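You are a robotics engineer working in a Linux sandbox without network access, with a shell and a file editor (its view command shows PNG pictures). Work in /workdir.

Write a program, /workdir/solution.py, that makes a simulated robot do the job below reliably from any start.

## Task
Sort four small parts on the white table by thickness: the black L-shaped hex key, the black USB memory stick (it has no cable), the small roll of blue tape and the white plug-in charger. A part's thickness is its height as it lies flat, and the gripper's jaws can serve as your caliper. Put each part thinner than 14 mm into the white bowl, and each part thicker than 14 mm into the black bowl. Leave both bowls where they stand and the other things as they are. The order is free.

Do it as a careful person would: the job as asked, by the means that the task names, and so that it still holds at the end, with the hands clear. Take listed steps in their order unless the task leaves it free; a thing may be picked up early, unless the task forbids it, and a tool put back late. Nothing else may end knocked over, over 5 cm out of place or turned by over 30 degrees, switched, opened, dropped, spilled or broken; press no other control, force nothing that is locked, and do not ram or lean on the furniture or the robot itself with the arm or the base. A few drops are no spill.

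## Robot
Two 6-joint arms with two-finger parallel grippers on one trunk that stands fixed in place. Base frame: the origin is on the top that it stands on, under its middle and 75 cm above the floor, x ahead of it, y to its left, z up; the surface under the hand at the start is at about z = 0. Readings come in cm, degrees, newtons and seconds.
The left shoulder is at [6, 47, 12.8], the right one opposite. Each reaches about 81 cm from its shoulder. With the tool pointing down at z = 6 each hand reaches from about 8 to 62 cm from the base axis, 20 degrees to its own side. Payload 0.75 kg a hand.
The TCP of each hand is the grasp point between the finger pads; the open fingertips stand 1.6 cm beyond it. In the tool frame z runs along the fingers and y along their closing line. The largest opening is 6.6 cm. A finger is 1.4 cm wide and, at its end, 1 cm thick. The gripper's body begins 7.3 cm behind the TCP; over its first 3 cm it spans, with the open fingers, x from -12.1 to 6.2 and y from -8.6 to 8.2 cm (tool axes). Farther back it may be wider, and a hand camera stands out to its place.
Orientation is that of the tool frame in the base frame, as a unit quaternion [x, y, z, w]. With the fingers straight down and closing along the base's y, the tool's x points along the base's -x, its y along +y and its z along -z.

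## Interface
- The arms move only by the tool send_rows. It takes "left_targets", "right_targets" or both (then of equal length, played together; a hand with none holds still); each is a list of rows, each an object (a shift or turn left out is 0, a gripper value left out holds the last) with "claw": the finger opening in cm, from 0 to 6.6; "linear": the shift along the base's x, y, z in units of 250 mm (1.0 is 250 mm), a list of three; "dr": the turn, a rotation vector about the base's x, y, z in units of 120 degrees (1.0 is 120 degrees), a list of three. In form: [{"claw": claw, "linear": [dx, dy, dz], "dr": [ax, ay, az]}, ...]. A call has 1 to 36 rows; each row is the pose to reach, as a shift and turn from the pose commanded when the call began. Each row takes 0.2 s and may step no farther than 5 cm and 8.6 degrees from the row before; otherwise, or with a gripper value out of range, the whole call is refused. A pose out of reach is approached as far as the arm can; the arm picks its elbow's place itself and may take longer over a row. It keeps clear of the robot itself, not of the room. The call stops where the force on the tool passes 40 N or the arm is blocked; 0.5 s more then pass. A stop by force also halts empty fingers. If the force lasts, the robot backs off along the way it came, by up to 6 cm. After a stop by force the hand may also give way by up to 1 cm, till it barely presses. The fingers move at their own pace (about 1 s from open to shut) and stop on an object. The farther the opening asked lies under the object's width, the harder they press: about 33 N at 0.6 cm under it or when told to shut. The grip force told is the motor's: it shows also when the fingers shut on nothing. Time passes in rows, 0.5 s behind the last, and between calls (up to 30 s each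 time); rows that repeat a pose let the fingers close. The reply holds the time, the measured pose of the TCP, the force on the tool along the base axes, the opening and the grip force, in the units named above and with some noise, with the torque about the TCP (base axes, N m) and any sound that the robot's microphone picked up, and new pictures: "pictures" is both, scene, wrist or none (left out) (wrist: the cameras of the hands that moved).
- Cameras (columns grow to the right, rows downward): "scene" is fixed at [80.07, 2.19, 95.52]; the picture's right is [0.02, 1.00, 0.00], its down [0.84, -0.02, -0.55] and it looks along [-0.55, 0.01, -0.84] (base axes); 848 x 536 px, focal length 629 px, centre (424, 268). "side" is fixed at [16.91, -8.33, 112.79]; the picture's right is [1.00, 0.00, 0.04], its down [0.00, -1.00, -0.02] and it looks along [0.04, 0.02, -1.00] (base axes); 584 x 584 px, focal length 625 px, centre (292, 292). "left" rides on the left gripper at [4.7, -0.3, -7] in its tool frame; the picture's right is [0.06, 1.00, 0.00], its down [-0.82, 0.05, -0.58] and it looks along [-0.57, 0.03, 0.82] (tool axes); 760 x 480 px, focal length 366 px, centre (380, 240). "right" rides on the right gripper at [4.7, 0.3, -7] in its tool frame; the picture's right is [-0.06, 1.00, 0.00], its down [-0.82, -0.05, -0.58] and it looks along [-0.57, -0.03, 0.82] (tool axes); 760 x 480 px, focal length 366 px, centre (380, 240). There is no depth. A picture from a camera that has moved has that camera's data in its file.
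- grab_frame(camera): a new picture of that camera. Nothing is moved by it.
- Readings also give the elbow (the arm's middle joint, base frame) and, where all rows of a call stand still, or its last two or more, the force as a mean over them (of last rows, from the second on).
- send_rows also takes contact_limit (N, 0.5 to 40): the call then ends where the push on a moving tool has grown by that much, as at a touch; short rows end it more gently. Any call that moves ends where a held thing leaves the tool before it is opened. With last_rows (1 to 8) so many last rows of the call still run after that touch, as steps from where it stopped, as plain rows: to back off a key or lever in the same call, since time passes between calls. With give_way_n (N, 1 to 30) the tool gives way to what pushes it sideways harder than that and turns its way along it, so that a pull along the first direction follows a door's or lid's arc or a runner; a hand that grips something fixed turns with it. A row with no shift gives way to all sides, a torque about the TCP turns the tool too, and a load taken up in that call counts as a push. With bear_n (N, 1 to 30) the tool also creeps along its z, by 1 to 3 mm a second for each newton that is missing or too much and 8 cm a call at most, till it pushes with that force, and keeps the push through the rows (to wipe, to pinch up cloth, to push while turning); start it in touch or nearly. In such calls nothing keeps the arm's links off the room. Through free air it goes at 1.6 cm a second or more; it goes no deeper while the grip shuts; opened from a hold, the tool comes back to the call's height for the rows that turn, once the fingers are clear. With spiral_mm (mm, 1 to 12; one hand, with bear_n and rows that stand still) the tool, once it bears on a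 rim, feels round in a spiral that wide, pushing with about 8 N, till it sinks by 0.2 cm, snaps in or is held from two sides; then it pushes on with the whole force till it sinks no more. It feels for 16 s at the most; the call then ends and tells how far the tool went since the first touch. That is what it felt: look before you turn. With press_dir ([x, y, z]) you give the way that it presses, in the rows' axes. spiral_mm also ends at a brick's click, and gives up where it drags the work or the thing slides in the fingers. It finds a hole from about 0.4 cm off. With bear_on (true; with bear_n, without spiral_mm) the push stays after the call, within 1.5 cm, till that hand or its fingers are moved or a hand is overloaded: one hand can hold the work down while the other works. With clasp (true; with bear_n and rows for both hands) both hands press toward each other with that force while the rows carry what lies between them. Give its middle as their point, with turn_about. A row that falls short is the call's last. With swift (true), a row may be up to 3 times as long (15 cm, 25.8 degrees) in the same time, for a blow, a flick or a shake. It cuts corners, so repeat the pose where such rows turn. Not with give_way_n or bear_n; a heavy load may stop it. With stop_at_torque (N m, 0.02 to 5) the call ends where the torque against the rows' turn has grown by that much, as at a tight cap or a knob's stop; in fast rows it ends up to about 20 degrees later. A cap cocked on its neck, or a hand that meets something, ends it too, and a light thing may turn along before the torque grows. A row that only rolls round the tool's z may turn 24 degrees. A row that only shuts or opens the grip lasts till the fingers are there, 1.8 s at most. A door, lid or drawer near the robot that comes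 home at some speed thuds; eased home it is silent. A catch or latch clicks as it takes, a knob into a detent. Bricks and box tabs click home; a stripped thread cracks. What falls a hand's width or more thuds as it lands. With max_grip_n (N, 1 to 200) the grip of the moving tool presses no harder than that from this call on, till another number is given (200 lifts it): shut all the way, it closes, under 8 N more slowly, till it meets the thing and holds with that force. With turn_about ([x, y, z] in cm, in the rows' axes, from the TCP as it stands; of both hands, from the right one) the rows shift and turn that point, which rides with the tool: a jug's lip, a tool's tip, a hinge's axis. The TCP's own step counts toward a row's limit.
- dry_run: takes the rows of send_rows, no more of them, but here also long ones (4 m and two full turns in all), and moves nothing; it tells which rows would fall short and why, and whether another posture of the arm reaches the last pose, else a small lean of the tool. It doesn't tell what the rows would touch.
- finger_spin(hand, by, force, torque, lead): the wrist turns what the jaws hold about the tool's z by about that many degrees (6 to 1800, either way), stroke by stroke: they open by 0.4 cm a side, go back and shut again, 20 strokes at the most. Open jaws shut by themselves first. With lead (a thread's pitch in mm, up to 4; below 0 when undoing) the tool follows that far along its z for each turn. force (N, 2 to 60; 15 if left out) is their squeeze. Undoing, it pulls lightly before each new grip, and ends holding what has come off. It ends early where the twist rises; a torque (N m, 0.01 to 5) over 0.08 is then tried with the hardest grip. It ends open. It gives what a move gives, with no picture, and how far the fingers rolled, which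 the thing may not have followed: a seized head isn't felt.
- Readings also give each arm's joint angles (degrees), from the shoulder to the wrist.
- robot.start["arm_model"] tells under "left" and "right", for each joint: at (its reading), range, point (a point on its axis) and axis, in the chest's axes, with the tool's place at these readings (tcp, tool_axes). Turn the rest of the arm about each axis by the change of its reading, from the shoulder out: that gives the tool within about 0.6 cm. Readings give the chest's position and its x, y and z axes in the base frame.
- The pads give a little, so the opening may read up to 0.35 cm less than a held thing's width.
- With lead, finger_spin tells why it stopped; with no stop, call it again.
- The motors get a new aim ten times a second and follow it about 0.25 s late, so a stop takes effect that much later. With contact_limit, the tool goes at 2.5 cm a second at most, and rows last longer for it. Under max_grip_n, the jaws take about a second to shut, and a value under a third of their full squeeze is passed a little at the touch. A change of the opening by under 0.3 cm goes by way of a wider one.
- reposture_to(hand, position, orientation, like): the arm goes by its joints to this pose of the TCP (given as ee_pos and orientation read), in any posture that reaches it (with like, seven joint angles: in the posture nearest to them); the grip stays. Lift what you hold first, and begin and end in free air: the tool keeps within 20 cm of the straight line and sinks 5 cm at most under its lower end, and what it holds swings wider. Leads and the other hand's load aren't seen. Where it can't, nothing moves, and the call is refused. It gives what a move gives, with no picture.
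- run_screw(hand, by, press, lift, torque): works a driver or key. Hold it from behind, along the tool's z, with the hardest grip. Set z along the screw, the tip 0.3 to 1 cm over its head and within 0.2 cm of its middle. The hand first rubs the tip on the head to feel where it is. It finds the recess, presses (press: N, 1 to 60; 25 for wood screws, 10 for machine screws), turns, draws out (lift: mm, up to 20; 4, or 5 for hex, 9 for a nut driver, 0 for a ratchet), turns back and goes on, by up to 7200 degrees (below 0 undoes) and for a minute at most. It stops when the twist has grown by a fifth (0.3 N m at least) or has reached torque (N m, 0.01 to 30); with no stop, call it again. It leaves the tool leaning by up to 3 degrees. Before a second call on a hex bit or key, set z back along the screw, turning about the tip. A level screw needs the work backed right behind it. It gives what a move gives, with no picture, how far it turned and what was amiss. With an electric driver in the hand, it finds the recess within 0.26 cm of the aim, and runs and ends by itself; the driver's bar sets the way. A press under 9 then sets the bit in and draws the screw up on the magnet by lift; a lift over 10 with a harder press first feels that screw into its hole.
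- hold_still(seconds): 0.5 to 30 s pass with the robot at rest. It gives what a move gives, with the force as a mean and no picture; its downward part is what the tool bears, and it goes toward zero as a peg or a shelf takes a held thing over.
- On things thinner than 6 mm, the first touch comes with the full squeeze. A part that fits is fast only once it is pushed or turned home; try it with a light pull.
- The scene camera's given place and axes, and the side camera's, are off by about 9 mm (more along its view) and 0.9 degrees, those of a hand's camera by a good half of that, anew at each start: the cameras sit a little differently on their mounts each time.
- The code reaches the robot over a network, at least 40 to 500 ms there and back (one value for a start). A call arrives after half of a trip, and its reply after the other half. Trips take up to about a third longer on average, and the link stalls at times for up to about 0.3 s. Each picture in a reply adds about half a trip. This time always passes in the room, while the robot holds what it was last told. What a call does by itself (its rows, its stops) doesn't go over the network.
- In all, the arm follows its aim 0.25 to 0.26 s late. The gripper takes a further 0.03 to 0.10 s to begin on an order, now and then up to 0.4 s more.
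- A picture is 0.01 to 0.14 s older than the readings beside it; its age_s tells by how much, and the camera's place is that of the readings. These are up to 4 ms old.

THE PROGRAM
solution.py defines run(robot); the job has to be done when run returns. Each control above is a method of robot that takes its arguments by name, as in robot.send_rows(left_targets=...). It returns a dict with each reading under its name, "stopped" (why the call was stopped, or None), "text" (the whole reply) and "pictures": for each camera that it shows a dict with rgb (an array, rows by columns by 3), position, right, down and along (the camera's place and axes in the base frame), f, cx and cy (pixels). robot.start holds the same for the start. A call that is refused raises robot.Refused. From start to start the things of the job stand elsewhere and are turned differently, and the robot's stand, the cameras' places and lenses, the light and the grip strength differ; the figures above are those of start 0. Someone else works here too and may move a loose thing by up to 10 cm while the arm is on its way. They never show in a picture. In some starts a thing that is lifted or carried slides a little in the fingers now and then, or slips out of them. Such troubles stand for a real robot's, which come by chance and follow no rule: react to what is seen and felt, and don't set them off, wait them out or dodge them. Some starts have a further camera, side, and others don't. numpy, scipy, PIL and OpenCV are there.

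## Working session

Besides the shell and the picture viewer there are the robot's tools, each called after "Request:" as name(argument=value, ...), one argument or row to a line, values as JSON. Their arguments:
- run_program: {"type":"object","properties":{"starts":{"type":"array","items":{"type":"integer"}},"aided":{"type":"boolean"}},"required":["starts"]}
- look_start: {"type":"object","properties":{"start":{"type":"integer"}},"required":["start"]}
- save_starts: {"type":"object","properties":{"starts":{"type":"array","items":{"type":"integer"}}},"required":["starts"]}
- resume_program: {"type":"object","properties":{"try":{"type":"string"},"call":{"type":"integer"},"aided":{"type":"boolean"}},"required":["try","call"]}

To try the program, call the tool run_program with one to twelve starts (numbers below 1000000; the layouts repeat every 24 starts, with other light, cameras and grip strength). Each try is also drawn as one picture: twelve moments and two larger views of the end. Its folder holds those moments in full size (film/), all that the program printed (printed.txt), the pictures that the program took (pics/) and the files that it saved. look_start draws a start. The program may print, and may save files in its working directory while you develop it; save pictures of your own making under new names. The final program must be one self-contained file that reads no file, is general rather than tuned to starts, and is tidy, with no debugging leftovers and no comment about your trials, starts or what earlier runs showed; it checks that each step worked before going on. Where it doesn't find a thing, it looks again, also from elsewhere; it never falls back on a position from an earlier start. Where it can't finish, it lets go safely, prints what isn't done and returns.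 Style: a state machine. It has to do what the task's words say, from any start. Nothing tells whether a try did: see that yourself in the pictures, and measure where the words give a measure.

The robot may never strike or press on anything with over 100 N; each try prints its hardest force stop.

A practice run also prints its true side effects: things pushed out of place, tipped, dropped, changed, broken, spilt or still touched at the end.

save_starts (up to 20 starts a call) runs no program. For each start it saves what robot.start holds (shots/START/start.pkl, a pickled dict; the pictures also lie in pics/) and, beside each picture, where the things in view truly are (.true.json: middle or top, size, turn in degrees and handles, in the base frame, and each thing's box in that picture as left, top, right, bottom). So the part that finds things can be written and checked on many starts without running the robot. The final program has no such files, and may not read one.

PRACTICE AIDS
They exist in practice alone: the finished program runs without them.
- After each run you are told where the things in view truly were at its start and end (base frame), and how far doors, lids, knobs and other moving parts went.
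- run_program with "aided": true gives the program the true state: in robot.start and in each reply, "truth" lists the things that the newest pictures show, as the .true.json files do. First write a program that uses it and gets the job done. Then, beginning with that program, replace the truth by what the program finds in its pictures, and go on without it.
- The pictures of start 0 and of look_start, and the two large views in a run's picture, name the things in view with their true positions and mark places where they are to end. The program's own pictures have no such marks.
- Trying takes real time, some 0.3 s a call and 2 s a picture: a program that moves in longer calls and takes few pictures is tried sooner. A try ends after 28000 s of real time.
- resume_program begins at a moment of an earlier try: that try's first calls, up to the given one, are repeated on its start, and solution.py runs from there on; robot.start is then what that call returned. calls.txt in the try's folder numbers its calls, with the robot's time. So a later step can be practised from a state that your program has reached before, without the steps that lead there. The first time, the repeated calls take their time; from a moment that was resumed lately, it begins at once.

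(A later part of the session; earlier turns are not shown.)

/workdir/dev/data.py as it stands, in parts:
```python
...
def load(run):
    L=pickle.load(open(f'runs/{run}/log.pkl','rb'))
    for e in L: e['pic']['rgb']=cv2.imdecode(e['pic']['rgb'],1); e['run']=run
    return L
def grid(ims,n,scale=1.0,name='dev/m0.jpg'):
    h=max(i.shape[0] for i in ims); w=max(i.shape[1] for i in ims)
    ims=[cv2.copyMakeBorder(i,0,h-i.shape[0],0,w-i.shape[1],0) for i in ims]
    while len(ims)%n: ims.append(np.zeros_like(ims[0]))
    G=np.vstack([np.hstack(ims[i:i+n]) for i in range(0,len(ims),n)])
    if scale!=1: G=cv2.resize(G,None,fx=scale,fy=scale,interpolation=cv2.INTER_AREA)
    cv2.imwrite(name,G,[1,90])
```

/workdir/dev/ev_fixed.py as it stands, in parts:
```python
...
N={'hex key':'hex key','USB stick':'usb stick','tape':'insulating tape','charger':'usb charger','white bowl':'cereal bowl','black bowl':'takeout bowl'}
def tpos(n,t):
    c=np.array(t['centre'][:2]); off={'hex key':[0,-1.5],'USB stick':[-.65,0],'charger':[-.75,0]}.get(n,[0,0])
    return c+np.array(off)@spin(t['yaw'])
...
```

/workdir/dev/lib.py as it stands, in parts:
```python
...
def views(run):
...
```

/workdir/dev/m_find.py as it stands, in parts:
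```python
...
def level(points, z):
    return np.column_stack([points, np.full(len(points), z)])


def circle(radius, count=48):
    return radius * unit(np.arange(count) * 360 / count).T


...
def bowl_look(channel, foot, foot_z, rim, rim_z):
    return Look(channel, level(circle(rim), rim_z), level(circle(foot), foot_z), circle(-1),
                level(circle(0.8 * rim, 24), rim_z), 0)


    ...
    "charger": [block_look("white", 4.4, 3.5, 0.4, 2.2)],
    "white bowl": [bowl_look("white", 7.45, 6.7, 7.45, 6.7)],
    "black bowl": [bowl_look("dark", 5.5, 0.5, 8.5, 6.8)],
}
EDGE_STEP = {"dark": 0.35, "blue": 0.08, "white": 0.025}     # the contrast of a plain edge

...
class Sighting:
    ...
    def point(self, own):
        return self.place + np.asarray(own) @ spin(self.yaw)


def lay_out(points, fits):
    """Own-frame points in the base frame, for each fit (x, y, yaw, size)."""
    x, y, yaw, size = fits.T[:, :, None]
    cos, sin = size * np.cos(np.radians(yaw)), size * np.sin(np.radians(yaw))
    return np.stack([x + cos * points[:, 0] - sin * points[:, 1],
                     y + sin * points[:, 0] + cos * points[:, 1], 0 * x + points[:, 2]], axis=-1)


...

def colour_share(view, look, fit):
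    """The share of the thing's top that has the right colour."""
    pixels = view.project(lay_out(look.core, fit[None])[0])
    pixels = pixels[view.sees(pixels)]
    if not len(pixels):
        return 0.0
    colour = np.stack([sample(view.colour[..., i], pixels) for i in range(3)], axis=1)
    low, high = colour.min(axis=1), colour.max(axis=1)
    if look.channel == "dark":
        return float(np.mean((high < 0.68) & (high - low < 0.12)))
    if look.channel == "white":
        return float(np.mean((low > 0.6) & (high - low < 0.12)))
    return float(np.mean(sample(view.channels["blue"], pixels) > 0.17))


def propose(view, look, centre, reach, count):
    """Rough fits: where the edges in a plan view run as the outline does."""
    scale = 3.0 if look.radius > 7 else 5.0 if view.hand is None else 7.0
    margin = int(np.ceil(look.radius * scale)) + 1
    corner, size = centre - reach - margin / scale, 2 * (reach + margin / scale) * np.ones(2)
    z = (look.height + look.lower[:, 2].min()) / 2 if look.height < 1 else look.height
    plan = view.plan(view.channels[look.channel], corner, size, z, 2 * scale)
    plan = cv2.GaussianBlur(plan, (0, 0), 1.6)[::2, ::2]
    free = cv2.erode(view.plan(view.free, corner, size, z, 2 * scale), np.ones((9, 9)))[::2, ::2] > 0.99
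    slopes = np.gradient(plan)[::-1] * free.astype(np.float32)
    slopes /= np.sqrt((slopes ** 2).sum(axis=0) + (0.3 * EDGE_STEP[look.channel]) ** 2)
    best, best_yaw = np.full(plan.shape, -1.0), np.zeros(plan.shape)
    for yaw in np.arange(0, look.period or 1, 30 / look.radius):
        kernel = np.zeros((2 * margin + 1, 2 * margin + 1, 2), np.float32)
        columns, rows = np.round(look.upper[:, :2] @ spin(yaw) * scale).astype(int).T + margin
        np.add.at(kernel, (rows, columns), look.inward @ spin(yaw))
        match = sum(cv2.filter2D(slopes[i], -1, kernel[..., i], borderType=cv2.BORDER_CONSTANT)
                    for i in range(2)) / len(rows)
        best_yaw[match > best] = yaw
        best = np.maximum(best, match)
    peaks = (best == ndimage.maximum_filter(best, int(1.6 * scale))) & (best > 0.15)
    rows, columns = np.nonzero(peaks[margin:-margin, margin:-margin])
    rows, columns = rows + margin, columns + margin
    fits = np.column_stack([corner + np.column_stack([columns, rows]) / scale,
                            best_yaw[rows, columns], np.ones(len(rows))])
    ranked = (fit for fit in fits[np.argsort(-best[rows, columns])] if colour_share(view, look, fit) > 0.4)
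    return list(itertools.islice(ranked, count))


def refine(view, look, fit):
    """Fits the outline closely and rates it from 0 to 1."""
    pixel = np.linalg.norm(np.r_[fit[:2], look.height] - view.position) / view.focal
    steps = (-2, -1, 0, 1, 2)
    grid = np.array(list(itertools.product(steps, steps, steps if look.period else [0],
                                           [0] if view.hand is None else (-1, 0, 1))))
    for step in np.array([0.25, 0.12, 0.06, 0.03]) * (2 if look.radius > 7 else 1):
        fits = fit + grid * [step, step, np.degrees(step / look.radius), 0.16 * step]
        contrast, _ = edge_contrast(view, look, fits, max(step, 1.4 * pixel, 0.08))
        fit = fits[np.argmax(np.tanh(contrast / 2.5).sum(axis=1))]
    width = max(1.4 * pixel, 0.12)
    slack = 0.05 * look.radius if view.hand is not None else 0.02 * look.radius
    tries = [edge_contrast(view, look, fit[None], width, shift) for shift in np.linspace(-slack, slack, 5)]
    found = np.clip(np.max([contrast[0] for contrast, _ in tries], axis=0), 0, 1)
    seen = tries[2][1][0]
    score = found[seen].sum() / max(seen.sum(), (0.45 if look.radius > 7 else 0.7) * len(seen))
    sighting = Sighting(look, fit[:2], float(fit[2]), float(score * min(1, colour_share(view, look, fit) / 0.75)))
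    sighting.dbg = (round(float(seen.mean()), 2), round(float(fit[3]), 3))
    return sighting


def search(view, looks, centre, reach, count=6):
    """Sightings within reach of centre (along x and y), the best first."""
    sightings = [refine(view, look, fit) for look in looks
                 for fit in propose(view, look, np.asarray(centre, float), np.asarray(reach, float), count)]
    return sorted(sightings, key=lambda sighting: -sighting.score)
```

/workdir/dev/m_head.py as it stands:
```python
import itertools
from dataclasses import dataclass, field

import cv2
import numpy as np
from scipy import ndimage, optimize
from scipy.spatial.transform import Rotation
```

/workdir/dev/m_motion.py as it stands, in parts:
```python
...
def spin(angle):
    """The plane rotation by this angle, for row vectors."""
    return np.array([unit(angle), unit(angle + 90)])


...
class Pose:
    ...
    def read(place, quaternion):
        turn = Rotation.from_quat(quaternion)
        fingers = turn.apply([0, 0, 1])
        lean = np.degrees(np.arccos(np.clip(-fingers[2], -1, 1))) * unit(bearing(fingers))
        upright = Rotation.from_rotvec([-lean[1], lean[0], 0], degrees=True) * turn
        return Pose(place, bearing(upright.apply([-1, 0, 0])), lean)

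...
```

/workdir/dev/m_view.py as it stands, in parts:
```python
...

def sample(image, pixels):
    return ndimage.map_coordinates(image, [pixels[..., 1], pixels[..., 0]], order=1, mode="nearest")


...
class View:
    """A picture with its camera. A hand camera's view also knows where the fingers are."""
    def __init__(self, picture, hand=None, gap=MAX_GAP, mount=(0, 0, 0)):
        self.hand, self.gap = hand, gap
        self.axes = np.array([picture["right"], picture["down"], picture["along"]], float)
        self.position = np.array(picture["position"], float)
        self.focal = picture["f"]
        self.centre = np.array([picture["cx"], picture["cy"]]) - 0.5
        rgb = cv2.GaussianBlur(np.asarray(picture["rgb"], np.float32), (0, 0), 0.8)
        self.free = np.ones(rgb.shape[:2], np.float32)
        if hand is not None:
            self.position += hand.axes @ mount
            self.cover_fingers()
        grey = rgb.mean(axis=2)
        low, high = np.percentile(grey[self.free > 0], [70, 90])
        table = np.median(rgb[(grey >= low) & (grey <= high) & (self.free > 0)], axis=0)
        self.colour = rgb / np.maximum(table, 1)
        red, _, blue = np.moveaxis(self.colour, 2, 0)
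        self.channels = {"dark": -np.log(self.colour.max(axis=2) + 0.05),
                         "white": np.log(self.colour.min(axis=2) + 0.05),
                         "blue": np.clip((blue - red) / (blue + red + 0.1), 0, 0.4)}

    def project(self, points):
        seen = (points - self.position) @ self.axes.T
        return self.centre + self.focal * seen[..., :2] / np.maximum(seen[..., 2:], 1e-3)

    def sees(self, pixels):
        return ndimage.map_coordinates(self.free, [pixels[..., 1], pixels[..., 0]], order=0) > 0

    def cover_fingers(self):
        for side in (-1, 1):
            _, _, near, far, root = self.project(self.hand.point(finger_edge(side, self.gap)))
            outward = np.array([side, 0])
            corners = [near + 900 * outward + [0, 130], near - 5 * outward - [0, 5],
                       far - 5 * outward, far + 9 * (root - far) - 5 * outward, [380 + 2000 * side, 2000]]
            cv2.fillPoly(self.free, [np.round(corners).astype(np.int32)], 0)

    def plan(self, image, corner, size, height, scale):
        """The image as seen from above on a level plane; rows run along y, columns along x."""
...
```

```bash
cd /workdir; cat dev/lib.py dev/data.py dev/ev_fixed.py dev/collect.py
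```

```text
import sys,os; sys.path.insert(0,'/workdir/dev')
from data import *
for _n in ('head','motion','view','find'):
    if os.path.exists(f'/workdir/dev/m_{_n}.py'): exec(compile(open(f'/workdir/dev/m_{_n}.py').read(),f'm_{_n}.py','exec'))
def views(run):
    L=load(run); mount={}
    for h in('left','right'):
        E=[e for e in L if e['cam']==h and e['gap']>6.4][:2]
        if E: mount[h]=find_mount([View(e['pic'],Pose.read(*e['pose']),e['gap']) for e in E])[0]
    for e in L:
        if e['cam'] in('left','right'): yield e,View(e['pic'],Pose.read(*e['pose']),e['gap'],mount[e['cam']])
        else: yield e,View(e['pic'])
import pickle,cv2,numpy as np,json,glob
def load(run):
    L=pickle.load(open(f'runs/{run}/log.pkl','rb'))
    for e in L: e['pic']['rgb']=cv2.imdecode(e['pic']['rgb'],1); e['run']=run
    return L
def grid(ims,n,scale=1.0,name='dev/m0.jpg'):
    h=max(i.shape[0] for i in ims); w=max(i.shape[1] for i in ims)
    ims=[cv2.copyMakeBorder(i,0,h-i.shape[0],0,w-i.shape[1],0) for i in ims]
    while len(ims)%n: ims.append(np.zeros_like(ims[0]))
    G=np.vstack([np.hstack(ims[i:i+n]) for i in range(0,len(ims),n)])
    if scale!=1: G=cv2.resize(G,None,fx=scale,fy=scale,interpolation=cv2.INTER_AREA)
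    cv2.imwrite(name,G,[1,90])
from lib import *
import time
N={'hex key':'hex key','USB stick':'usb stick','tape':'insulating tape','charger':'usb charger','white bowl':'cereal bowl','black bowl':'takeout bowl'}
def tpos(n,t):
    c=np.array(t['centre'][:2]); off={'hex key':[0,-1.5],'USB stick':[-.65,0],'charger':[-.75,0]}.get(n,[0,0])
    return c+np.array(off)@spin(t['yaw'])
if __name__=='__main__':
  res={n:[] for n in N}; t0=time.time()
  kinds=sys.argv[3].split(',') if len(sys.argv)>3 else list(N)
  for s in range(int(sys.argv[1]),int(sys.argv[2])):
    st=pickle.load(open(f'shots/{s}/start.pkl','rb'))
    T={t['name']:t for c in('scene','side') for t in json.load(open(f'shots/{s}/pics/000_{c}.true.json'))['things']}
    for c in('scene','side'):
        v=View(st['pictures'][c])
        for n in kinds:
            S=search(v,LOOKS[n],(29,-2),(35,48))
            p=tpos(n,T[N[n]]); good=[x for x in S if np.linalg.norm(x.place-p)<5]; bad=[x for x in S if np.linalg.norm(x.place-p)>=5]
            res[n].append((s,c,good[0].score if good else 0,bad[0].score if bad else 0,np.linalg.norm(good[0].place-p) if good else 0,bad[0].place.round() if bad else None))
  print(time.time()-t0)
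  for n in kinds:
    r=res[n]; g=np.array([x[2] for x in r]); b=np.array([x[3] for x in r]); e=np.array([x[4] for x in r])
    print(n,'true',np.percentile(g,[0,10,25,50]).round(2),'false',np.percentile(b,[50,75,90,100]).round(2),'err',np.percentile(e,[50,90,100]).round(1))
    print('   ',[(x[0],x[1],round(x[2],2),round(x[3],2),x[5].tolist() if x[5] is not None else None) for x in r if x[2]<x[3]+.05 or x[2]<.6])

import pickle
def run(robot):
    arms={h:Arm(robot,h) for h in('left','right')}
    body=robot_body([a.shoulder for a in arms.values()])
    log=[]
    T={t['name']:t for t in robot.start['truth']}
    def snap(a,tag,cam=None):
        r=robot.grab_frame(camera=cam or a.name)
        for t in r['truth']: T[t['name']]=t
        p=r['pictures'][cam or a.name]
        log.append(dict(tag=tag,cam=cam or a.name,pic=dict(p,rgb=cv2.imencode('.png',p['rgb'])[1]),truth=dict(T),pose=(a.reply[a.name+'_ee_pos'],a.reply[a.name+'_orientation']),gap=a.gap,keys=list(r)))
    def park(a): a.move(Pose(np.r_[a.aim.place[:2],max(a.aim.place[2],24)],a.aim.yaw,a.aim.lean),Pose([30,a.shoulder[1],28],0),gap=6.6)
    for a in arms.values(): park(a); snap(a,'park')
    snap(a,'park','scene'); snap(a,'park','side')
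    cur=None
    for n in('hex key','usb stick','insulating tape','cereal bowl','usb charger','takeout bowl'):
        c=np.array(T[n]['centre']); a=arms['left' if c[1]>-3 or n=='usb charger' and c[1]>-8 else 'right']
        if cur is not None and cur is not a: park(cur)
        cur=a
        try:
            if 'bowl' in n:
                th=a.heading(c); 
                for lean in(0,15,30):
                    g=Pose([c[0],c[1],14],th,lean*unit(th))
                    if a.stretch(g)<58: break
                a.move(Pose(np.r_[a.aim.place[:2],16],a.aim.yaw,a.aim.lean),g.shifted(np.r_[-6*unit(th),3]),gap=1.5); snap(a,n+' far')
                a.move(g); snap(a,n+' near'); snap(a,n+' near','scene'); continue
            best=None
            for yaw in T[n]['yaw']+np.array([0,180,90,270] if n in('hex key','insulating tape') else [0,180]):
                for lean in (0,15):
                    g=Pose([c[0],c[1],5],yaw,lean*unit(a.heading(c)))
                    cl=clearance([g,g.raised(10)],hand_points(6.6),body)
                    cost=abs(a.roll(g))/100+3*max(0,3-cl)+lean/10+10*(a.stretch(g.raised(10))>58.5)+10*(abs(a.roll(g))>160)
                    if best is None or cost<best[0]: best=cost,g,cl
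            g=best[1]; print(n,a.name,np.round(best[0],1),best[2],a.roll(g))
            via=Pose(np.r_[g.place[:2]+[8,0],18],g.yaw,g.lean)
            a.move(Pose(np.r_[a.aim.place[:2]+[3,0],max(18,a.aim.place[2])],a.aim.yaw,a.aim.lean),via,g.raised(10).shifted(np.r_[-2*unit(g.yaw),0]),gap=6.6); snap(a,n+' 15')
            a.move(g.raised(4).shifted(np.r_[-1*unit(g.yaw),0])); snap(a,n+' 9')
            gap={'hex key':2.4,'usb stick':4,'insulating tape':3,'usb charger':6}[n]
            a.move(g.raised(0.7),gap=gap); snap(a,n+' 5')
            e=[np.round(a.pose.place-g.raised(.7).place,2)]
            for i in range(3):
                a.nudge(g.raised(.7)); e.append(np.round(a.pose.place-g.raised(.7).place,2))
            print('  settle',*e)
            a.move(g.raised(12))
        except Blocked as b: print(n,'blocked',b)
    park(cur)
    print(log[0]['keys'])
    pickle.dump(log,open('log.pkl','wb'))
```

View /workdir/shots/0/pics/000_scene.png

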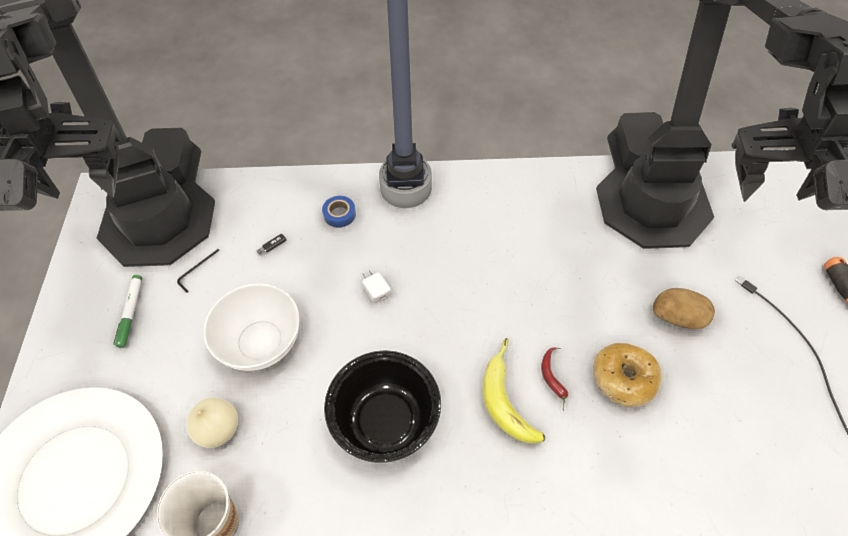

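View /workdir/shots/7/pics/000_side.png

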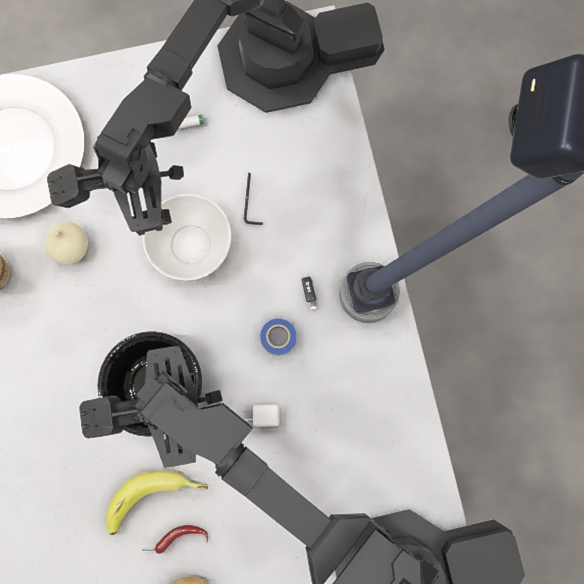

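```bash
cd /workdir; cat shots/7/pics/000_side.true.json | head -80; ls shots/7/pics
```

```text
{"time_s": 0.0, "things": [{"name": "usb stick", "centre": [9.9, -2.5, 0.5], "size": [5.8, 1.8, 0.9], "yaw": 90.0, "tilt": 0, "foot_top_z": [0.0, 0.9], "box": [301, 276, 317, 310]}, {"name": "cereal bowl", "centre": [28.3, -15.4, 3.4], "size": [15.0, 14.8, 6.8], "yaw": 96.0, "tilt": 0, "foot_top_z": [0.0, 6.8], "box": [143, 194, 231, 281]}, {"name": "usb charger", "centre": [22.6, 16.3, 1.2], "size": [6.0, 3.6, 2.4], "yaw": -11.0, "tilt": 0, "foot_top_z": [0.0, 2.4], "box": [244, 404, 279, 427]}, {"name": "takeout bowl", "centre": [39.1, 7.4, 3.5], "size": [17.1, 17.1, 7.0], "yaw": -81.0, "tilt": 0, "foot_top_z": [0.0, 7.0], "box": [97, 331, 202, 437]}, {"name": "insulating tape", "centre": [16.9, 3.9, 1.0], "size": [6.2, 6.2, 1.9], "yaw": -75.0, "tilt": 0, "foot_top_z": [0.0, 1.9], "box": [260, 318, 296, 356]}, {"name": "hex key", "centre": [15.5, -21.3, 0.3], "size": [9.5, 3.6, 0.5], "yaw": 72.0, "tilt": 0, "foot_top_z": [0.0, 0.5], "handles": [[16.7, -22.7, 0.3]], "box": [243, 172, 263, 225]}, {"name": "banana", "centre": [44.5, 24.2, 1.6], "corners": [[50.6, 29.8, 1.8], [34.6, 25.2, 1.6], [38.7, 22.2, 1.4], [50.7, 26.0, 1.3]], "top_z": 3.5, "box": [106, 470, 208, 535]}, {"name": "onion", "centre": [49.3, -20.0, 3.9], "size": [7.4, 7.4, 7.8], "yaw": 10.0, "tilt": 0, "foot_top_z": [0.0, 7.8], "box": [44, 222, 88, 264]}, {"name": "chilli", "centre": [40.9, 32.8, 0.9], "size": [11.0, 3.7, 1.8], "yaw": 0.0, "tilt": 1, "foot_top_z": [-0.1, 1.9], "box": [142, 525, 208, 554]}, {"name": "marker pen", "centre": [28.3, -38.0, 0.9], "size": [13.5, 2.0, 1.8], "yaw": 0.0, "tilt": 0, "foot_top_z": [0.0, 1.8], "box": [179, 114, 204, 129]}, {"name": "paper cup", "centre": [63.3, -18.0, 5.6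], "size": [9.0, 8.8, 11.2], "yaw": 0.0, "tilt": 0, "foot_top_z": [0.0, 11.2], "box": [0, 255, 11, 290]}, {"name": "raisin bagel", "centre": [41.0, 44.3, 1.9], "corners": [[39.3, 49.2, 1.5], [36.1, 41.9, 1.6], [43.1, 39.5, 2.1], [45.8, 46.3, 2.1]], "top_z": 4.2, "box": [169, 577, 208, 584]}, {"name": "dinner plate", "centre": [56.3, -40.0, 1.3], "size": [27.0, 26.6, 2.5], "yaw": 0.0, "tilt": 0, "foot_top_z": [0.0, 2.5], "box": [0, 74, 84, 218]}]}000_left.json
000_left.png
000_left.true.json
000_right.json
000_right.png
000_right.true.json
000_scene.json
000_scene.png
000_scene.true.json
000_side.json
000_side.png
000_side.true.json
```

```bash
cd /workdir; cat > dev/wb.py <<'E'
from lib import *
from ev_fixed import N,tpos
ims=[]
for s in [0,1,2,4,7,9,10,14,17,19,23,27]:
    st=pickle.load(open(f'shots/{s}/start.pkl','rb'))
    T={t['name']:t for c in('scene','side') for t in json.load(open(f'shots/{s}/pics/000_{c}.true.json'))['things']}
    c=np.array(T['cereal bowl']['centre'][:2])
    for cam in('scene','side'):
        v=View(st['pictures'][cam])
        w=v.plan(v.channels['white'],c-12,(24,24),6.7,7)
        r,g,b=np.moveaxis(v.colour,2,0)
        warm=v.plan(cv2.GaussianBlur((r-b)/(r+b+.1),(0,0),1),c-12,(24,24),6.7,7)
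        a=np.clip(150+(w-.05)*500,0,255).astype(np.uint8); b_=np.clip(100+warm*4000,0,255).astype(np.uint8)
        cv2.putText(a,str(s),(2,14),0,.5,255,1)
        ims+= [a,b_]
grid(ims,8)
E
python3 dev/wb.py
```

```text
(no output)
```

View /workdir/dev/m0.jpg

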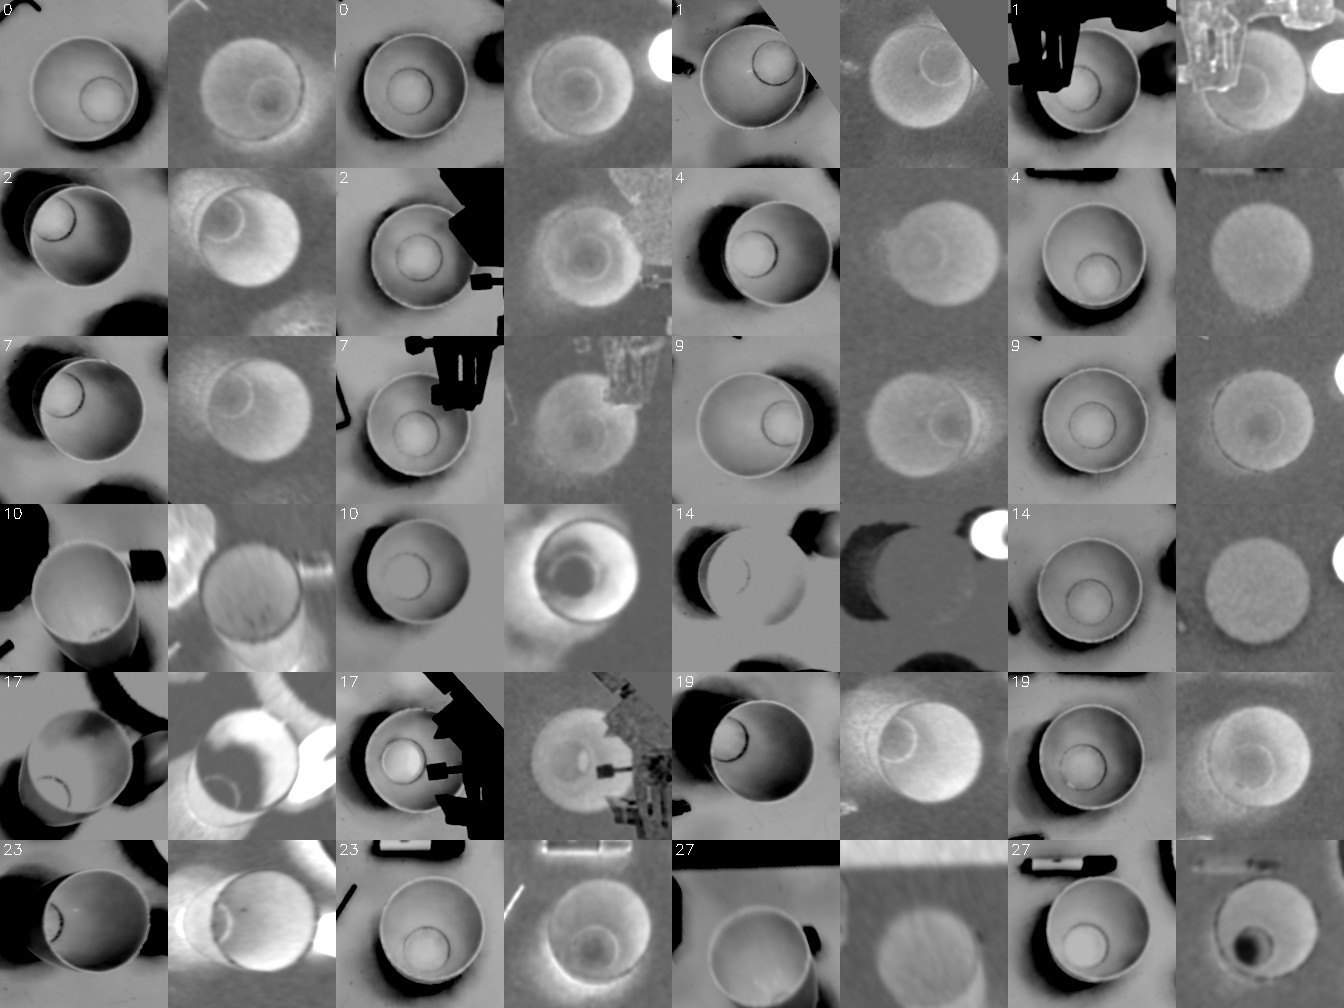

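```bash
cd /workdir; cat > dev/tab2.py <<'E'
from lib import *
from ev_fixed import N,tpos
S={'L':np.array([6,47]),'R':np.array([6,-47])}
for s in range(24):
    T={t['name']:t for c in('scene','side') for t in json.load(open(f'shots/{s}/pics/000_{c}.true.json'))['things']}
    P={n:np.array(T[N[n]]['centre'][:2]) for n in N}
    d=lambda n:'%2.0f/%2.0f'%tuple(np.linalg.norm(P[n]-S[h]) for h in'LR')
    def near(n):
        o=[]
        for m,t in T.items():
            if m==N[n] or 'size' not in t: continue
            q=(P[n]-t['centre'][:2])@spin(t['yaw']).T; h=np.array(t['size'][:2])/2
            o.append((np.linalg.norm(P[n]-t['centre'][:2])-h[0] if abs(h[0]-h[1])<.4 else np.linalg.norm(np.maximum(abs(q)-h,0)),m[:3]))
        return '%4.1f %s'%min(o)
    print('%2d'%s,'W',d('white bowl'),'B',d('black bowl'),*['| %s %s m%2.0f %s'%(n[:3],d(n),np.linalg.norm(P[n]),near(n)) for n in list(N)[:4]])
E
python3 dev/tab2.py
```

```text
 0 W 76/34 B 65/59 | hex 85/15 m41  9.8 usb | USB 72/23 m28  7.8 hex | tap 60/34 m14 11.0 usb | cha 55/44 m23 13.8 cer
 1 W 74/48 B 54/66 | hex 77/26 m36  9.7 usb | USB 67/37 m32  6.9 hex | tap 47/51 m19 12.4 usb | cha 38/66 m31  8.8 tak
 2 W 64/38 B 52/65 | hex 67/28 m22  7.8 cer | USB 49/45 m12  6.2 ins | tap 40/54 m13  6.3 usb | cha 29/66 m23  8.6 ins
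 3 W 81/33 B 54/66 | hex 75/21 m31  5.8 usb | USB 66/29 m23  6.3 hex | tap 50/50 m24  8.7 usb | cha 42/53 m14  8.9 ins
 4 W 77/33 B 62/59 | hex 82/13 m37 11.1 mar | USB 66/29 m23  8.0 ins | tap 57/40 m21  7.0 usb | cha 47/48 m14  7.3 ins
 5 W 66/41 B 51/65 | hex 80/19 m36  5.1 mar | USB 63/34 m24  4.8 cer | tap 52/42 m11  9.7 usb | cha 39/55 m12  9.9 ins
 6 W 74/45 B 60/72 | hex 66/30 m23 10.1 usb | USB 58/42 m24  8.3 hex | tap 54/53 m32  9.6 usb | cha 34/63 m24 17.7 ins
 7 W 66/39 B 52/64 | hex 69/27 m26  6.6 cer | USB 50/45 m10  6.4 ins | tap 44/52 m17  7.0 usb | cha 35/65 m28 10.2 tak
 8 W 70/45 B 51/65 | hex 84/23 m44  5.4 mar | USB 62/33 m19  5.2 ins | tap 54/41 m14  7.2 usb | cha 43/55 m22  9.2 tak
 9 W 72/44 B 51/65 | hex 84/25 m43  7.6 mar | USB 73/25 m31 10.1 hex | tap 51/46 m17  4.6 usb | cha 44/54 m20  4.6 ins
10 W 78/27 B 59/63 | hex 76/18 m30  9.3 usb | USB 64/30 m18  8.2 hex | tap 53/42 m15 10.5 usb | cha 40/54 m11 10.6 ins
11 W 70/48 B 60/75 | hex 66/31 m25  7.6 usb | USB 57/38 m16  6.5 ins | tap 47/48 m14  8.7 usb | cha 35/66 m28 15.6 ins
12 W 73/50 B 55/71 | hex 82/34 m46  7.5 mar | USB 62/38 m26 10.5 ins | tap 52/51 m27  9.7 usb | cha 40/60 m25  8.5 ins
13 W 73/40 B 51/66 | hex 78/18 m33 10.7 usb | USB 68/30 m27  7.2 hex | tap 53/43 m17  9.2 usb | cha 46/54 m23  9.0 ins
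14 W 76/36 B 60/57 | hex 83/14 m38 12.3 usb | USB 71/29 m30  5.2 cer | tap 55/40 m12  9.8 usb | cha 42/53 m13 10.2 ins
15 W 67/42 B 47/61 | hex 66/32 m26  5.9 cer | USB 59/35 m15  9.7 ins | tap 46/48 m11 10.0 usb | cha 27/67 m22 16.1 ins
16 W 73/48 B 61/72 | hex 63/33 m22  6.3 usb | USB 55/42 m19  4.3 hex | tap 55/48 m27  7.0 usb | cha 32/64 m23 20.6 usb
17 W 70/43 B 52/65 | hex 67/32 m28  8.3 cer | USB 56/38 m14 10.1 hex | tap 43/52 m11 11.3 usb | cha 26/70 m26 14.8 ins
18 W 70/36 B 56/62 | hex 83/15 m39  6.4 mar | USB 61/35 m21  6.7 cer | tap 53/45 m21  8.1 usb | cha 41/54 m12 12.4 ins
19 W 70/27 B 50/66 | hex 64/30 m17  7.5 usb | USB 58/36 m15  6.3 cer | tap 41/54 m12 14.8 usb | cha 34/68 m30  8.9 tak
20 W 66/42 B 55/65 | hex 68/26 m21 17.9 usb | USB 48/47 m12  6.2 ins | tap 45/53 m20  8.3 usb | cha 26/69 m25 16.0 ins
21 W 85/35 B 69/62 | hex 84/20 m42  8.1 cer | USB 69/29 m27 10.0 ins | tap 58/37 m14  7.8 usb | cha 48/47 m14  8.1 ins
22 W 73/40 B 59/60 | hex 84/15 m39  8.0 mar | USB 68/26 m23 11.8 hex | tap 52/43 m13  7.8 usb | cha 45/53 m20  8.1 ins
23 W 77/35 B 60/64 | hex 80/20 m37  8.7 cer | USB 61/34 m19 10.3 ins | tap 55/45 m25 11.2 usb | cha 46/48 m11 11.3 ins
```

```bash
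cd /workdir; python3 - <<'E'
import re
p='dev/m_view.py'; s=open(p).read()
s=s.replace('''def sample(image, pixels):
    return ndimage.map_coordinates(image, [pixels[..., 1], pixels[..., 0]], order=1, mode="nearest")
''','''def sample(image, pixels, border=cv2.BORDER_REPLICATE):
    """The image's values at these pixels (column, row)."""
    where = np.clip(pixels, -9, 9999).astype(np.float32).reshape(-1, pixels.shape[-2], 2)
    values = cv2.remap(image, where, None, cv2.INTER_LINEAR, borderMode=border)
    return values.reshape(pixels.shape[:-1] + image.shape[2:])
''')
s=s.replace('''        return ndimage.map_coordinates(self.free, [pixels[..., 1], pixels[..., 0]], order=0) > 0
''','''        return sample(self.free, pixels, cv2.BORDER_CONSTANT) > 0.99
''')
s=s.replace('''        self.colour = rgb / np.maximum(table, 1)
        red, _, blue = np.moveaxis(self.colour, 2, 0)
        self.channels = {"dark": -np.log(self.colour.max(axis=2) + 0.05),
                         "white": np.log(self.colour.min(axis=2) + 0.05),
                         "blue": np.clip((blue - red) / (blue + red + 0.1), 0, 0.4)}
''','''        red, green, blue = cv2.split(rgb / np.maximum(table, 1))
        low, high = np.minimum(np.minimum(red, green), blue), np.maximum(np.maximum(red, green), blue)
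        warmth = (red - blue) / (red + blue + 0.1)
        neutral = high - low < 0.12
        self.channels = {"dark": -np.log(high + 0.05), "white": np.log(low + 0.05),
                         "blue": np.clip(-warmth, 0, 0.4),
                         "cream": np.clip(cv2.GaussianBlur(warmth, (0, 0), 1.5), -0.02, 0.04)}
        masks = {"dark": neutral & (high < 0.68), "white": neutral & (low > 0.6),
                 "blue": warmth < -0.17, "cream": (high - low < 0.16) & (low > 0.6)}
        self.masks = {name: mask.astype(np.float32) for name, mask in masks.items()}
''')
s=s.replace('''    def cover_fingers(self):''','''    def share(self, channel, points):
        """The share of these points, of those in view, that have the channel's colour."""
        pixels = self.project(points)
        seen = self.sees(pixels)
        return float(sample(self.masks[channel], pixels)[seen].sum() / max(seen.sum(), 1))

    def cover_fingers(self):''')
open(p,'w').write(s)
p='dev/m_find.py'; s=open(p).read()
a=s.index('def colour_share'); b=s.index('def propose')
s=s[:a]+'''def colour_share(view, look, fit):
    """The share of the thing's top that has the right colour."""
    return view.share(look.channel, lay_out(look.core, fit[None])[0])


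def bare_share(view, look, fit):
    """The share of the ground round the thing that is bare table."""
    return max(view.share("white", lay_out(outline - level(look.inward, 0), fit[None])[0])
               for outline in (look.upper, look.lower))


'''+s[b:]
a=s.index('    best, best_yaw = np.full'); b=s.index('    peaks =')
s=s[:a]+'''    shape = [fft.next_fast_len(n) for n in plan.shape]
    spectrum = fft.fft2(slopes[0] + 1j * slopes[1], shape)
    best, best_yaw = np.full(plan.shape, -1, np.float32), np.zeros(plan.shape)
    for yaw in np.arange(0, look.period or 1, 30 / look.radius):
        kernel = np.zeros(shape, np.complex64)
        columns, rows = np.round(look.upper[:, :2] @ spin(yaw) * scale).astype(int).T
        np.add.at(kernel, (-rows, -columns), look.inward @ spin(yaw) @ [1, -1j] / len(rows))
        match = fft.ifft2(spectrum * fft.fft2(kernel)).real[:plan.shape[0], :plan.shape[1]]
        best_yaw[match > best] = yaw
        best = np.maximum(best, match)
'''+s[b:]
s=s.replace('''bowl_look("white", 7.45''','''bowl_look("cream", 7.45''').replace('"white": 0.025}','"white": 0.025, "cream": 0.005}')
s=s.replace('''    sighting = Sighting(look, fit[:2], float(fit[2]), float(score * min(1, colour_share(view, look, fit) / 0.75)))
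''','''    score *= min(1, colour_share(view, look, fit) / 0.75)
    if look.radius < 7 and look.channel != "blue":
        score *= min(1, bare_share(view, look, fit) / 0.85) ** 2
    sighting = Sighting(look, fit[:2], float(fit[2]), float(score))
''')
open(p,'w').write(s)
p='dev/m_head.py'; s=open(p).read().replace('import ndimage, optimize','import fft, ndimage'); open(p,'w').write(s)
E
export OMP_NUM_THREADS=1; time python3 dev/ev_fixed.py 0 4 | cut -c1-600
```

```text
26.927587270736694
hex key true [1. 1. 1. 1.] false [0.39 0.6  0.74 0.79] err [0.8 1.5 1.9]
    []
USB stick true [0.98 0.99 1.   1.  ] false [0.28 0.66 0.82 0.86] err [0.8 1.6 2.5]
    []
tape true [1. 1. 1. 1.] false [0.   0.04 0.17 0.17] err [0.8 1.6 2.5]
    []
charger true [0.84 0.91 0.99 1.  ] false [0.84 0.87 0.91 0.94] err [0.9 1.7 3. ]
    [(1, 'side', 0.84, 0.83, [63.0, -24.0])]
white bowl true [0.64 0.69 0.72 0.79] false [0.39 0.41 0.45 0.49] err [1.2 1.8 2.7]
    []
black bowl true [0.6  0.81 0.92 0.99] false [0.58 0.64 0.67 0.73] err [1.  2.  3.5]
    [(1, 'side', 0.6, 0.65, [18.0, 42.0])]
real	0m28.526s
user	0m26.998s
sys	0m0.452s
```

```bash
cd /workdir; cat > dev/ev_wrist.py <<'E'
from lib import *
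from ev_fixed import N,tpos
import time
R={v:k for k,v in N.items()}
t0=time.time(); ims=[]
for run in sys.argv[1].split(','):
    out=[]
    for e,v in views(run):
        if e['cam'] not in('left','right') or e['tag']=='park': continue
        nm,tag=e['tag'].rsplit(' ',1); n=R[nm]
        if len(sys.argv)>2 and n not in sys.argv[2].split(','): continue
        p=tpos(n,e['truth'][nm])
        S=search(v,LOOKS[n],p,(14,14))
        good=[x for x in S if np.linalg.norm(x.place-p)<3.5]; bad=[x for x in S if np.linalg.norm(x.place-p)>=3.5]
        out.append('%s%s %.2f/%.2f %s'%(n[:3],tag,good[0].score if good else 0,bad[0].score if bad else 0,good[0].dbg if good else ''))
        if not good or good[0].score<.75:
            im=e['pic']['rgb'][...,::-1].copy()
            for x in S[:1]:
                for q in v.project(level(x.point(x.look.upper[:,:2]),x.look.height)): cv2.circle(im,tuple(np.round(q).astype(int).tolist()),2,(0,0,255),-1)
            cv2.putText(im,run+' '+out[-1],(5,20),0,.7,(0,255,0),2); ims.append(im)
    print(run,' | '.join(out))
print(time.time()-t0)
if ims: grid(ims[:16],4,.5)
E
export OMP_NUM_THREADS=1; python3 dev/ev_wrist.py 005_start5,005_start30,005_start33,005_start4,006_start30,006_start4
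```

```text
005_start5 hex15 1.00/0.60 (1.0, 1.014) | hex9 1.00/0.41 (1.0, 1.014) | hex5 1.00/0.42 (0.88, 1.016) | USB15 1.00/0.44 (1.0, 0.976) | USB9 1.00/0.43 (1.0, 1.006) | USB5 1.00/0.41 (1.0, 1.006) | tap15 1.00/0.00 (1.0, 1.016) | tap9 1.00/0.00 (1.0, 1.006) | tap5 1.00/0.00 (0.75, 1.0) | whifar 0.74/0.53 (0.54, 1.042) | whinear 1.00/0.48 (0.46, 0.958) | cha15 1.00/0.80 (1.0, 0.99) | cha9 1.00/0.79 (1.0, 0.984) | cha5 1.00/0.97 (1.0, 0.984) | blafar 1.00/0.00 (0.52, 1.0) | blanear 0.74/0.00 (0.33, 0.99)
005_start30 hex15 1.00/0.47 (1.0, 1.006) | hex9 1.00/0.39 (1.0, 1.01) | hex5 0.66/0.41 (0.48, 0.986) | USB15 1.00/0.24 (1.0, 1.006) | USB9 1.00/0.03 (1.0, 1.006) | USB5 1.00/0.04 (1.0, 1.006) | tap15 0.98/0.00 (0.68, 0.994) | tap9 0.98/0.00 (0.68, 0.989) | tap5 0.76/0.00 (0.53, 0.974) | whifar 0.98/0.56 (0.5, 1.029) | whinear 0.88/0.43 (0.4, 0.99) | cha15 0.00/0.00  | cha9 0.00/0.00  | cha5 0.00/0.00  | blafar 0.00/0.00  | blanear 0.00/0.00 
005_start33 hex15 1.00/0.76 (1.0, 1.024) | hex9 1.00/0.79 (1.0, 1.03) | hex5 0.74/0.80 (0.52, 0.974) | USB15 1.00/0.00 (1.0, 1.006) | USB9 1.00/0.00 (1.0, 1.006) | USB5 1.00/0.00 (1.0, 1.006) | tap15 1.00/0.00 (1.0, 1.006) | tap9 1.00/0.00 (1.0, 1.006) | tap5 1.00/0.00 (0.8, 0.994) | whifar 0.76/0.40 (0.48, 0.987) | whinear 0.87/0.00 (0.4, 1.01) | cha15 1.00/0.66 (1.0, 0.989) | cha9 1.00/0.71 (1.0, 0.974) | cha5 1.00/0.78 (1.0, 0.946) | blafar 1.00/0.50 (0.52, 0.981) | blanear 0.83/0.00 (0.38, 0.981)
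005_start4 hex15 0.76/0.39 (1.0, 0.955) | hex9 0.68/0.36 (1.0, 1.011) | hex5 0.65/0.72 (0.98, 1.014) | USB15 1.00/0.24 (1.0, 1.006) | USB9 1.00/0.15 (1.0, 1.006) | USB5 1.00/0.00 (1.0, 1.006) | tap15 1.00/0.00 (1.0, 1.019) | tap9 1.00/0.00 (1.0, 1.016) | tap5 1.00/0.00 (1.0, 1.016) | whifar 0.98/0.00 (0.67, 0.99) | whinear 1.00/0.00 (0.52, 0.99) | cha15 1.00/0.62 (1.0, 0.979) | cha9 1.00/0.62 (1.0, 0.979) | cha5 1.00/0.60 (1.0, 0.965) | blafar 1.00/0.00 (0.56, 0.92) | blanear 0.94/0.00 (0.44, 0.891)
006_start30 hex15 1.00/0.45 (1.0, 1.006) | hex9 1.00/0.45 (1.0, 1.01) | hex5 1.00/0.59 (0.89, 1.006) | USB15 1.00/0.11 (1.0, 1.006) | USB9 1.00/0.06 (1.0, 1.006) | USB5 1.00/0.05 (1.0, 1.006) | tap15 1.00/0.00 (0.75, 0.994) | tap9 1.00/0.00 (0.83, 1.019) | tap5 0.76/0.00 (0.53, 0.974) | whifar 0.99/0.58 (0.5, 1.029) | whinear 0.88/0.38 (0.4, 0.99) | cha15 0.00/0.00  | cha9 0.00/0.00  | cha5 0.00/0.00  | blafar 0.00/0.00  | blanear 0.00/0.00 
006_start4 hex15 0.70/0.37 (1.0, 1.016) | hex9 0.72/0.39 (1.0, 0.95) | hex5 0.71/0.74 (0.98, 0.965) | USB15 1.00/0.24 (1.0, 1.006) | USB9 1.00/0.07 (1.0, 1.006) | USB5 1.00/0.19 (1.0, 1.006) | tap15 1.00/0.00 (1.0, 1.019) | tap9 1.00/0.00 (1.0, 1.016) | tap5 1.00/0.00 (1.0, 1.016) | whifar 0.99/0.00 (0.69, 0.99) | whinear 1.00/0.00 (0.52, 0.981) | cha15 1.00/0.66 (1.0, 0.994) | cha9 1.00/0.62 (1.0, 0.974) | cha5 1.00/0.70 (1.0, 0.965) | blafar 1.00/0.00 (0.54, 0.882) | blanear 0.94/0.00 (0.44, 0.891)
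42.4225811958313
```

View /workdir/dev/m0.jpg

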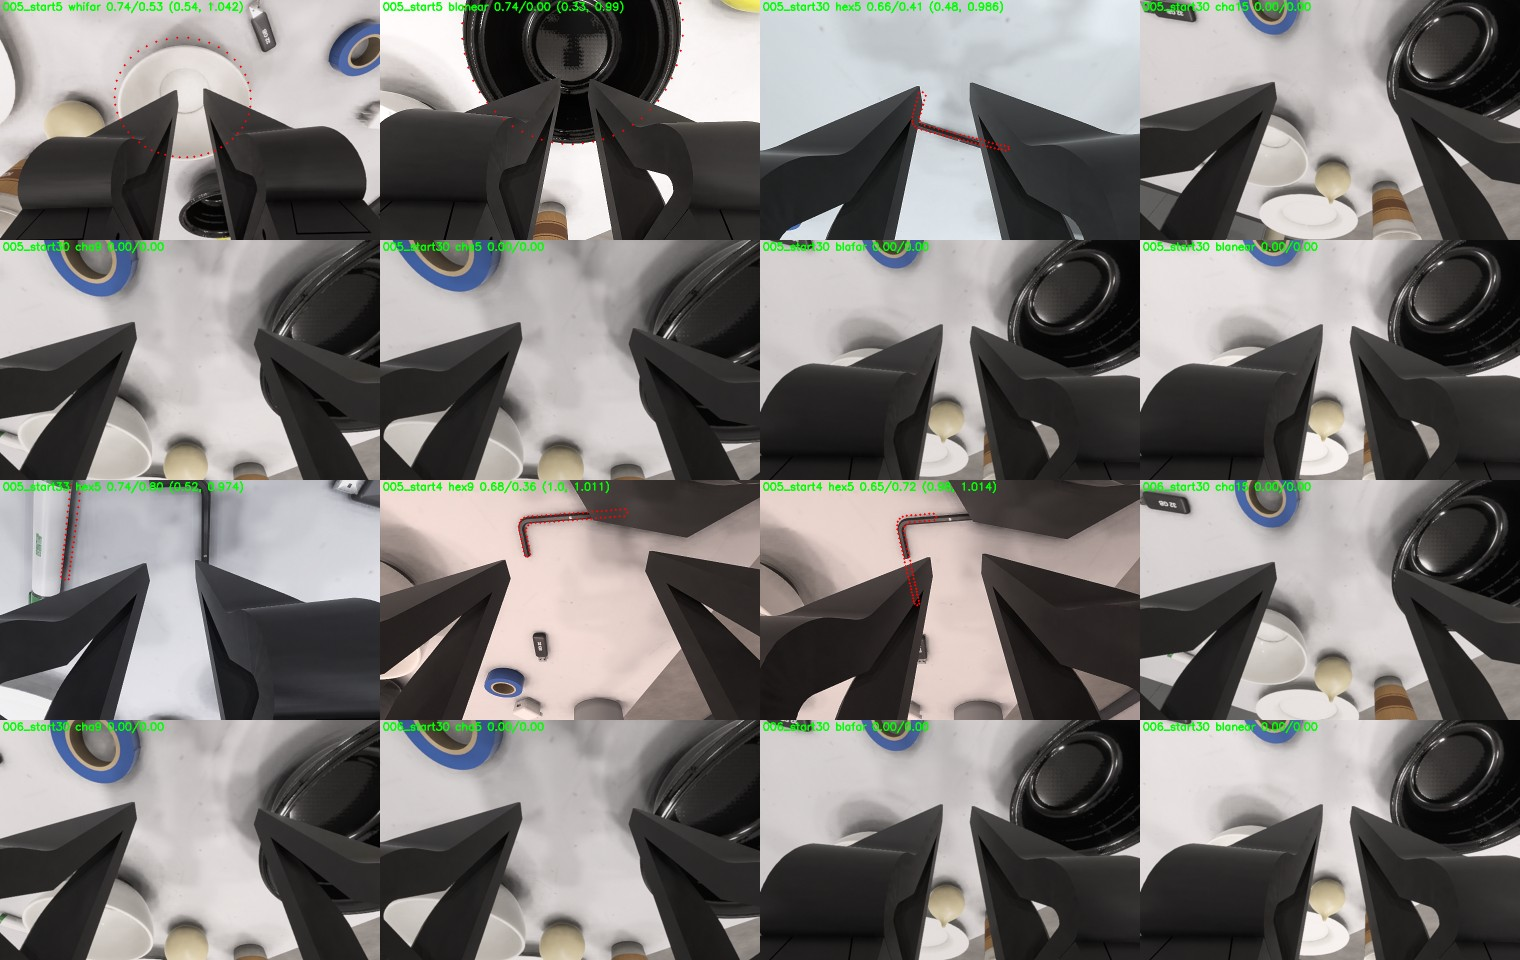

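```bash
cd /workdir; cat > dev/fp.py <<'E'
from lib import *
from ev_fixed import N,tpos
ims=[]
n=sys.argv[2]
for run in sys.argv[1].split(','):
    for e,v in views(run):
        if e['cam'] not in('left','right') or not e['tag'].startswith(N[n]): continue
        p=tpos(n,e['truth'][N[n]])
        S=search(v,LOOKS[n],p,(14,14))
        im=e['pic']['rgb'][...,::-1].copy()
        for x in S[:3]:
            P=v.project(level(x.point(x.look.upper[:,:2]),x.look.height))
            for q in P: cv2.circle(im,tuple(np.round(q).astype(int).tolist()),2,(0,0,255),-1)
            cv2.putText(im,'%.2f'%x.score,tuple(P.mean(0).astype(int).tolist()),0,.8,(0,160,0),2)
        ims.append(im)
grid(ims[:9],3,.6)
E
python3 dev/fp.py 005_start5,005_start33,005_start4 charger
```

```text
(no output)
```

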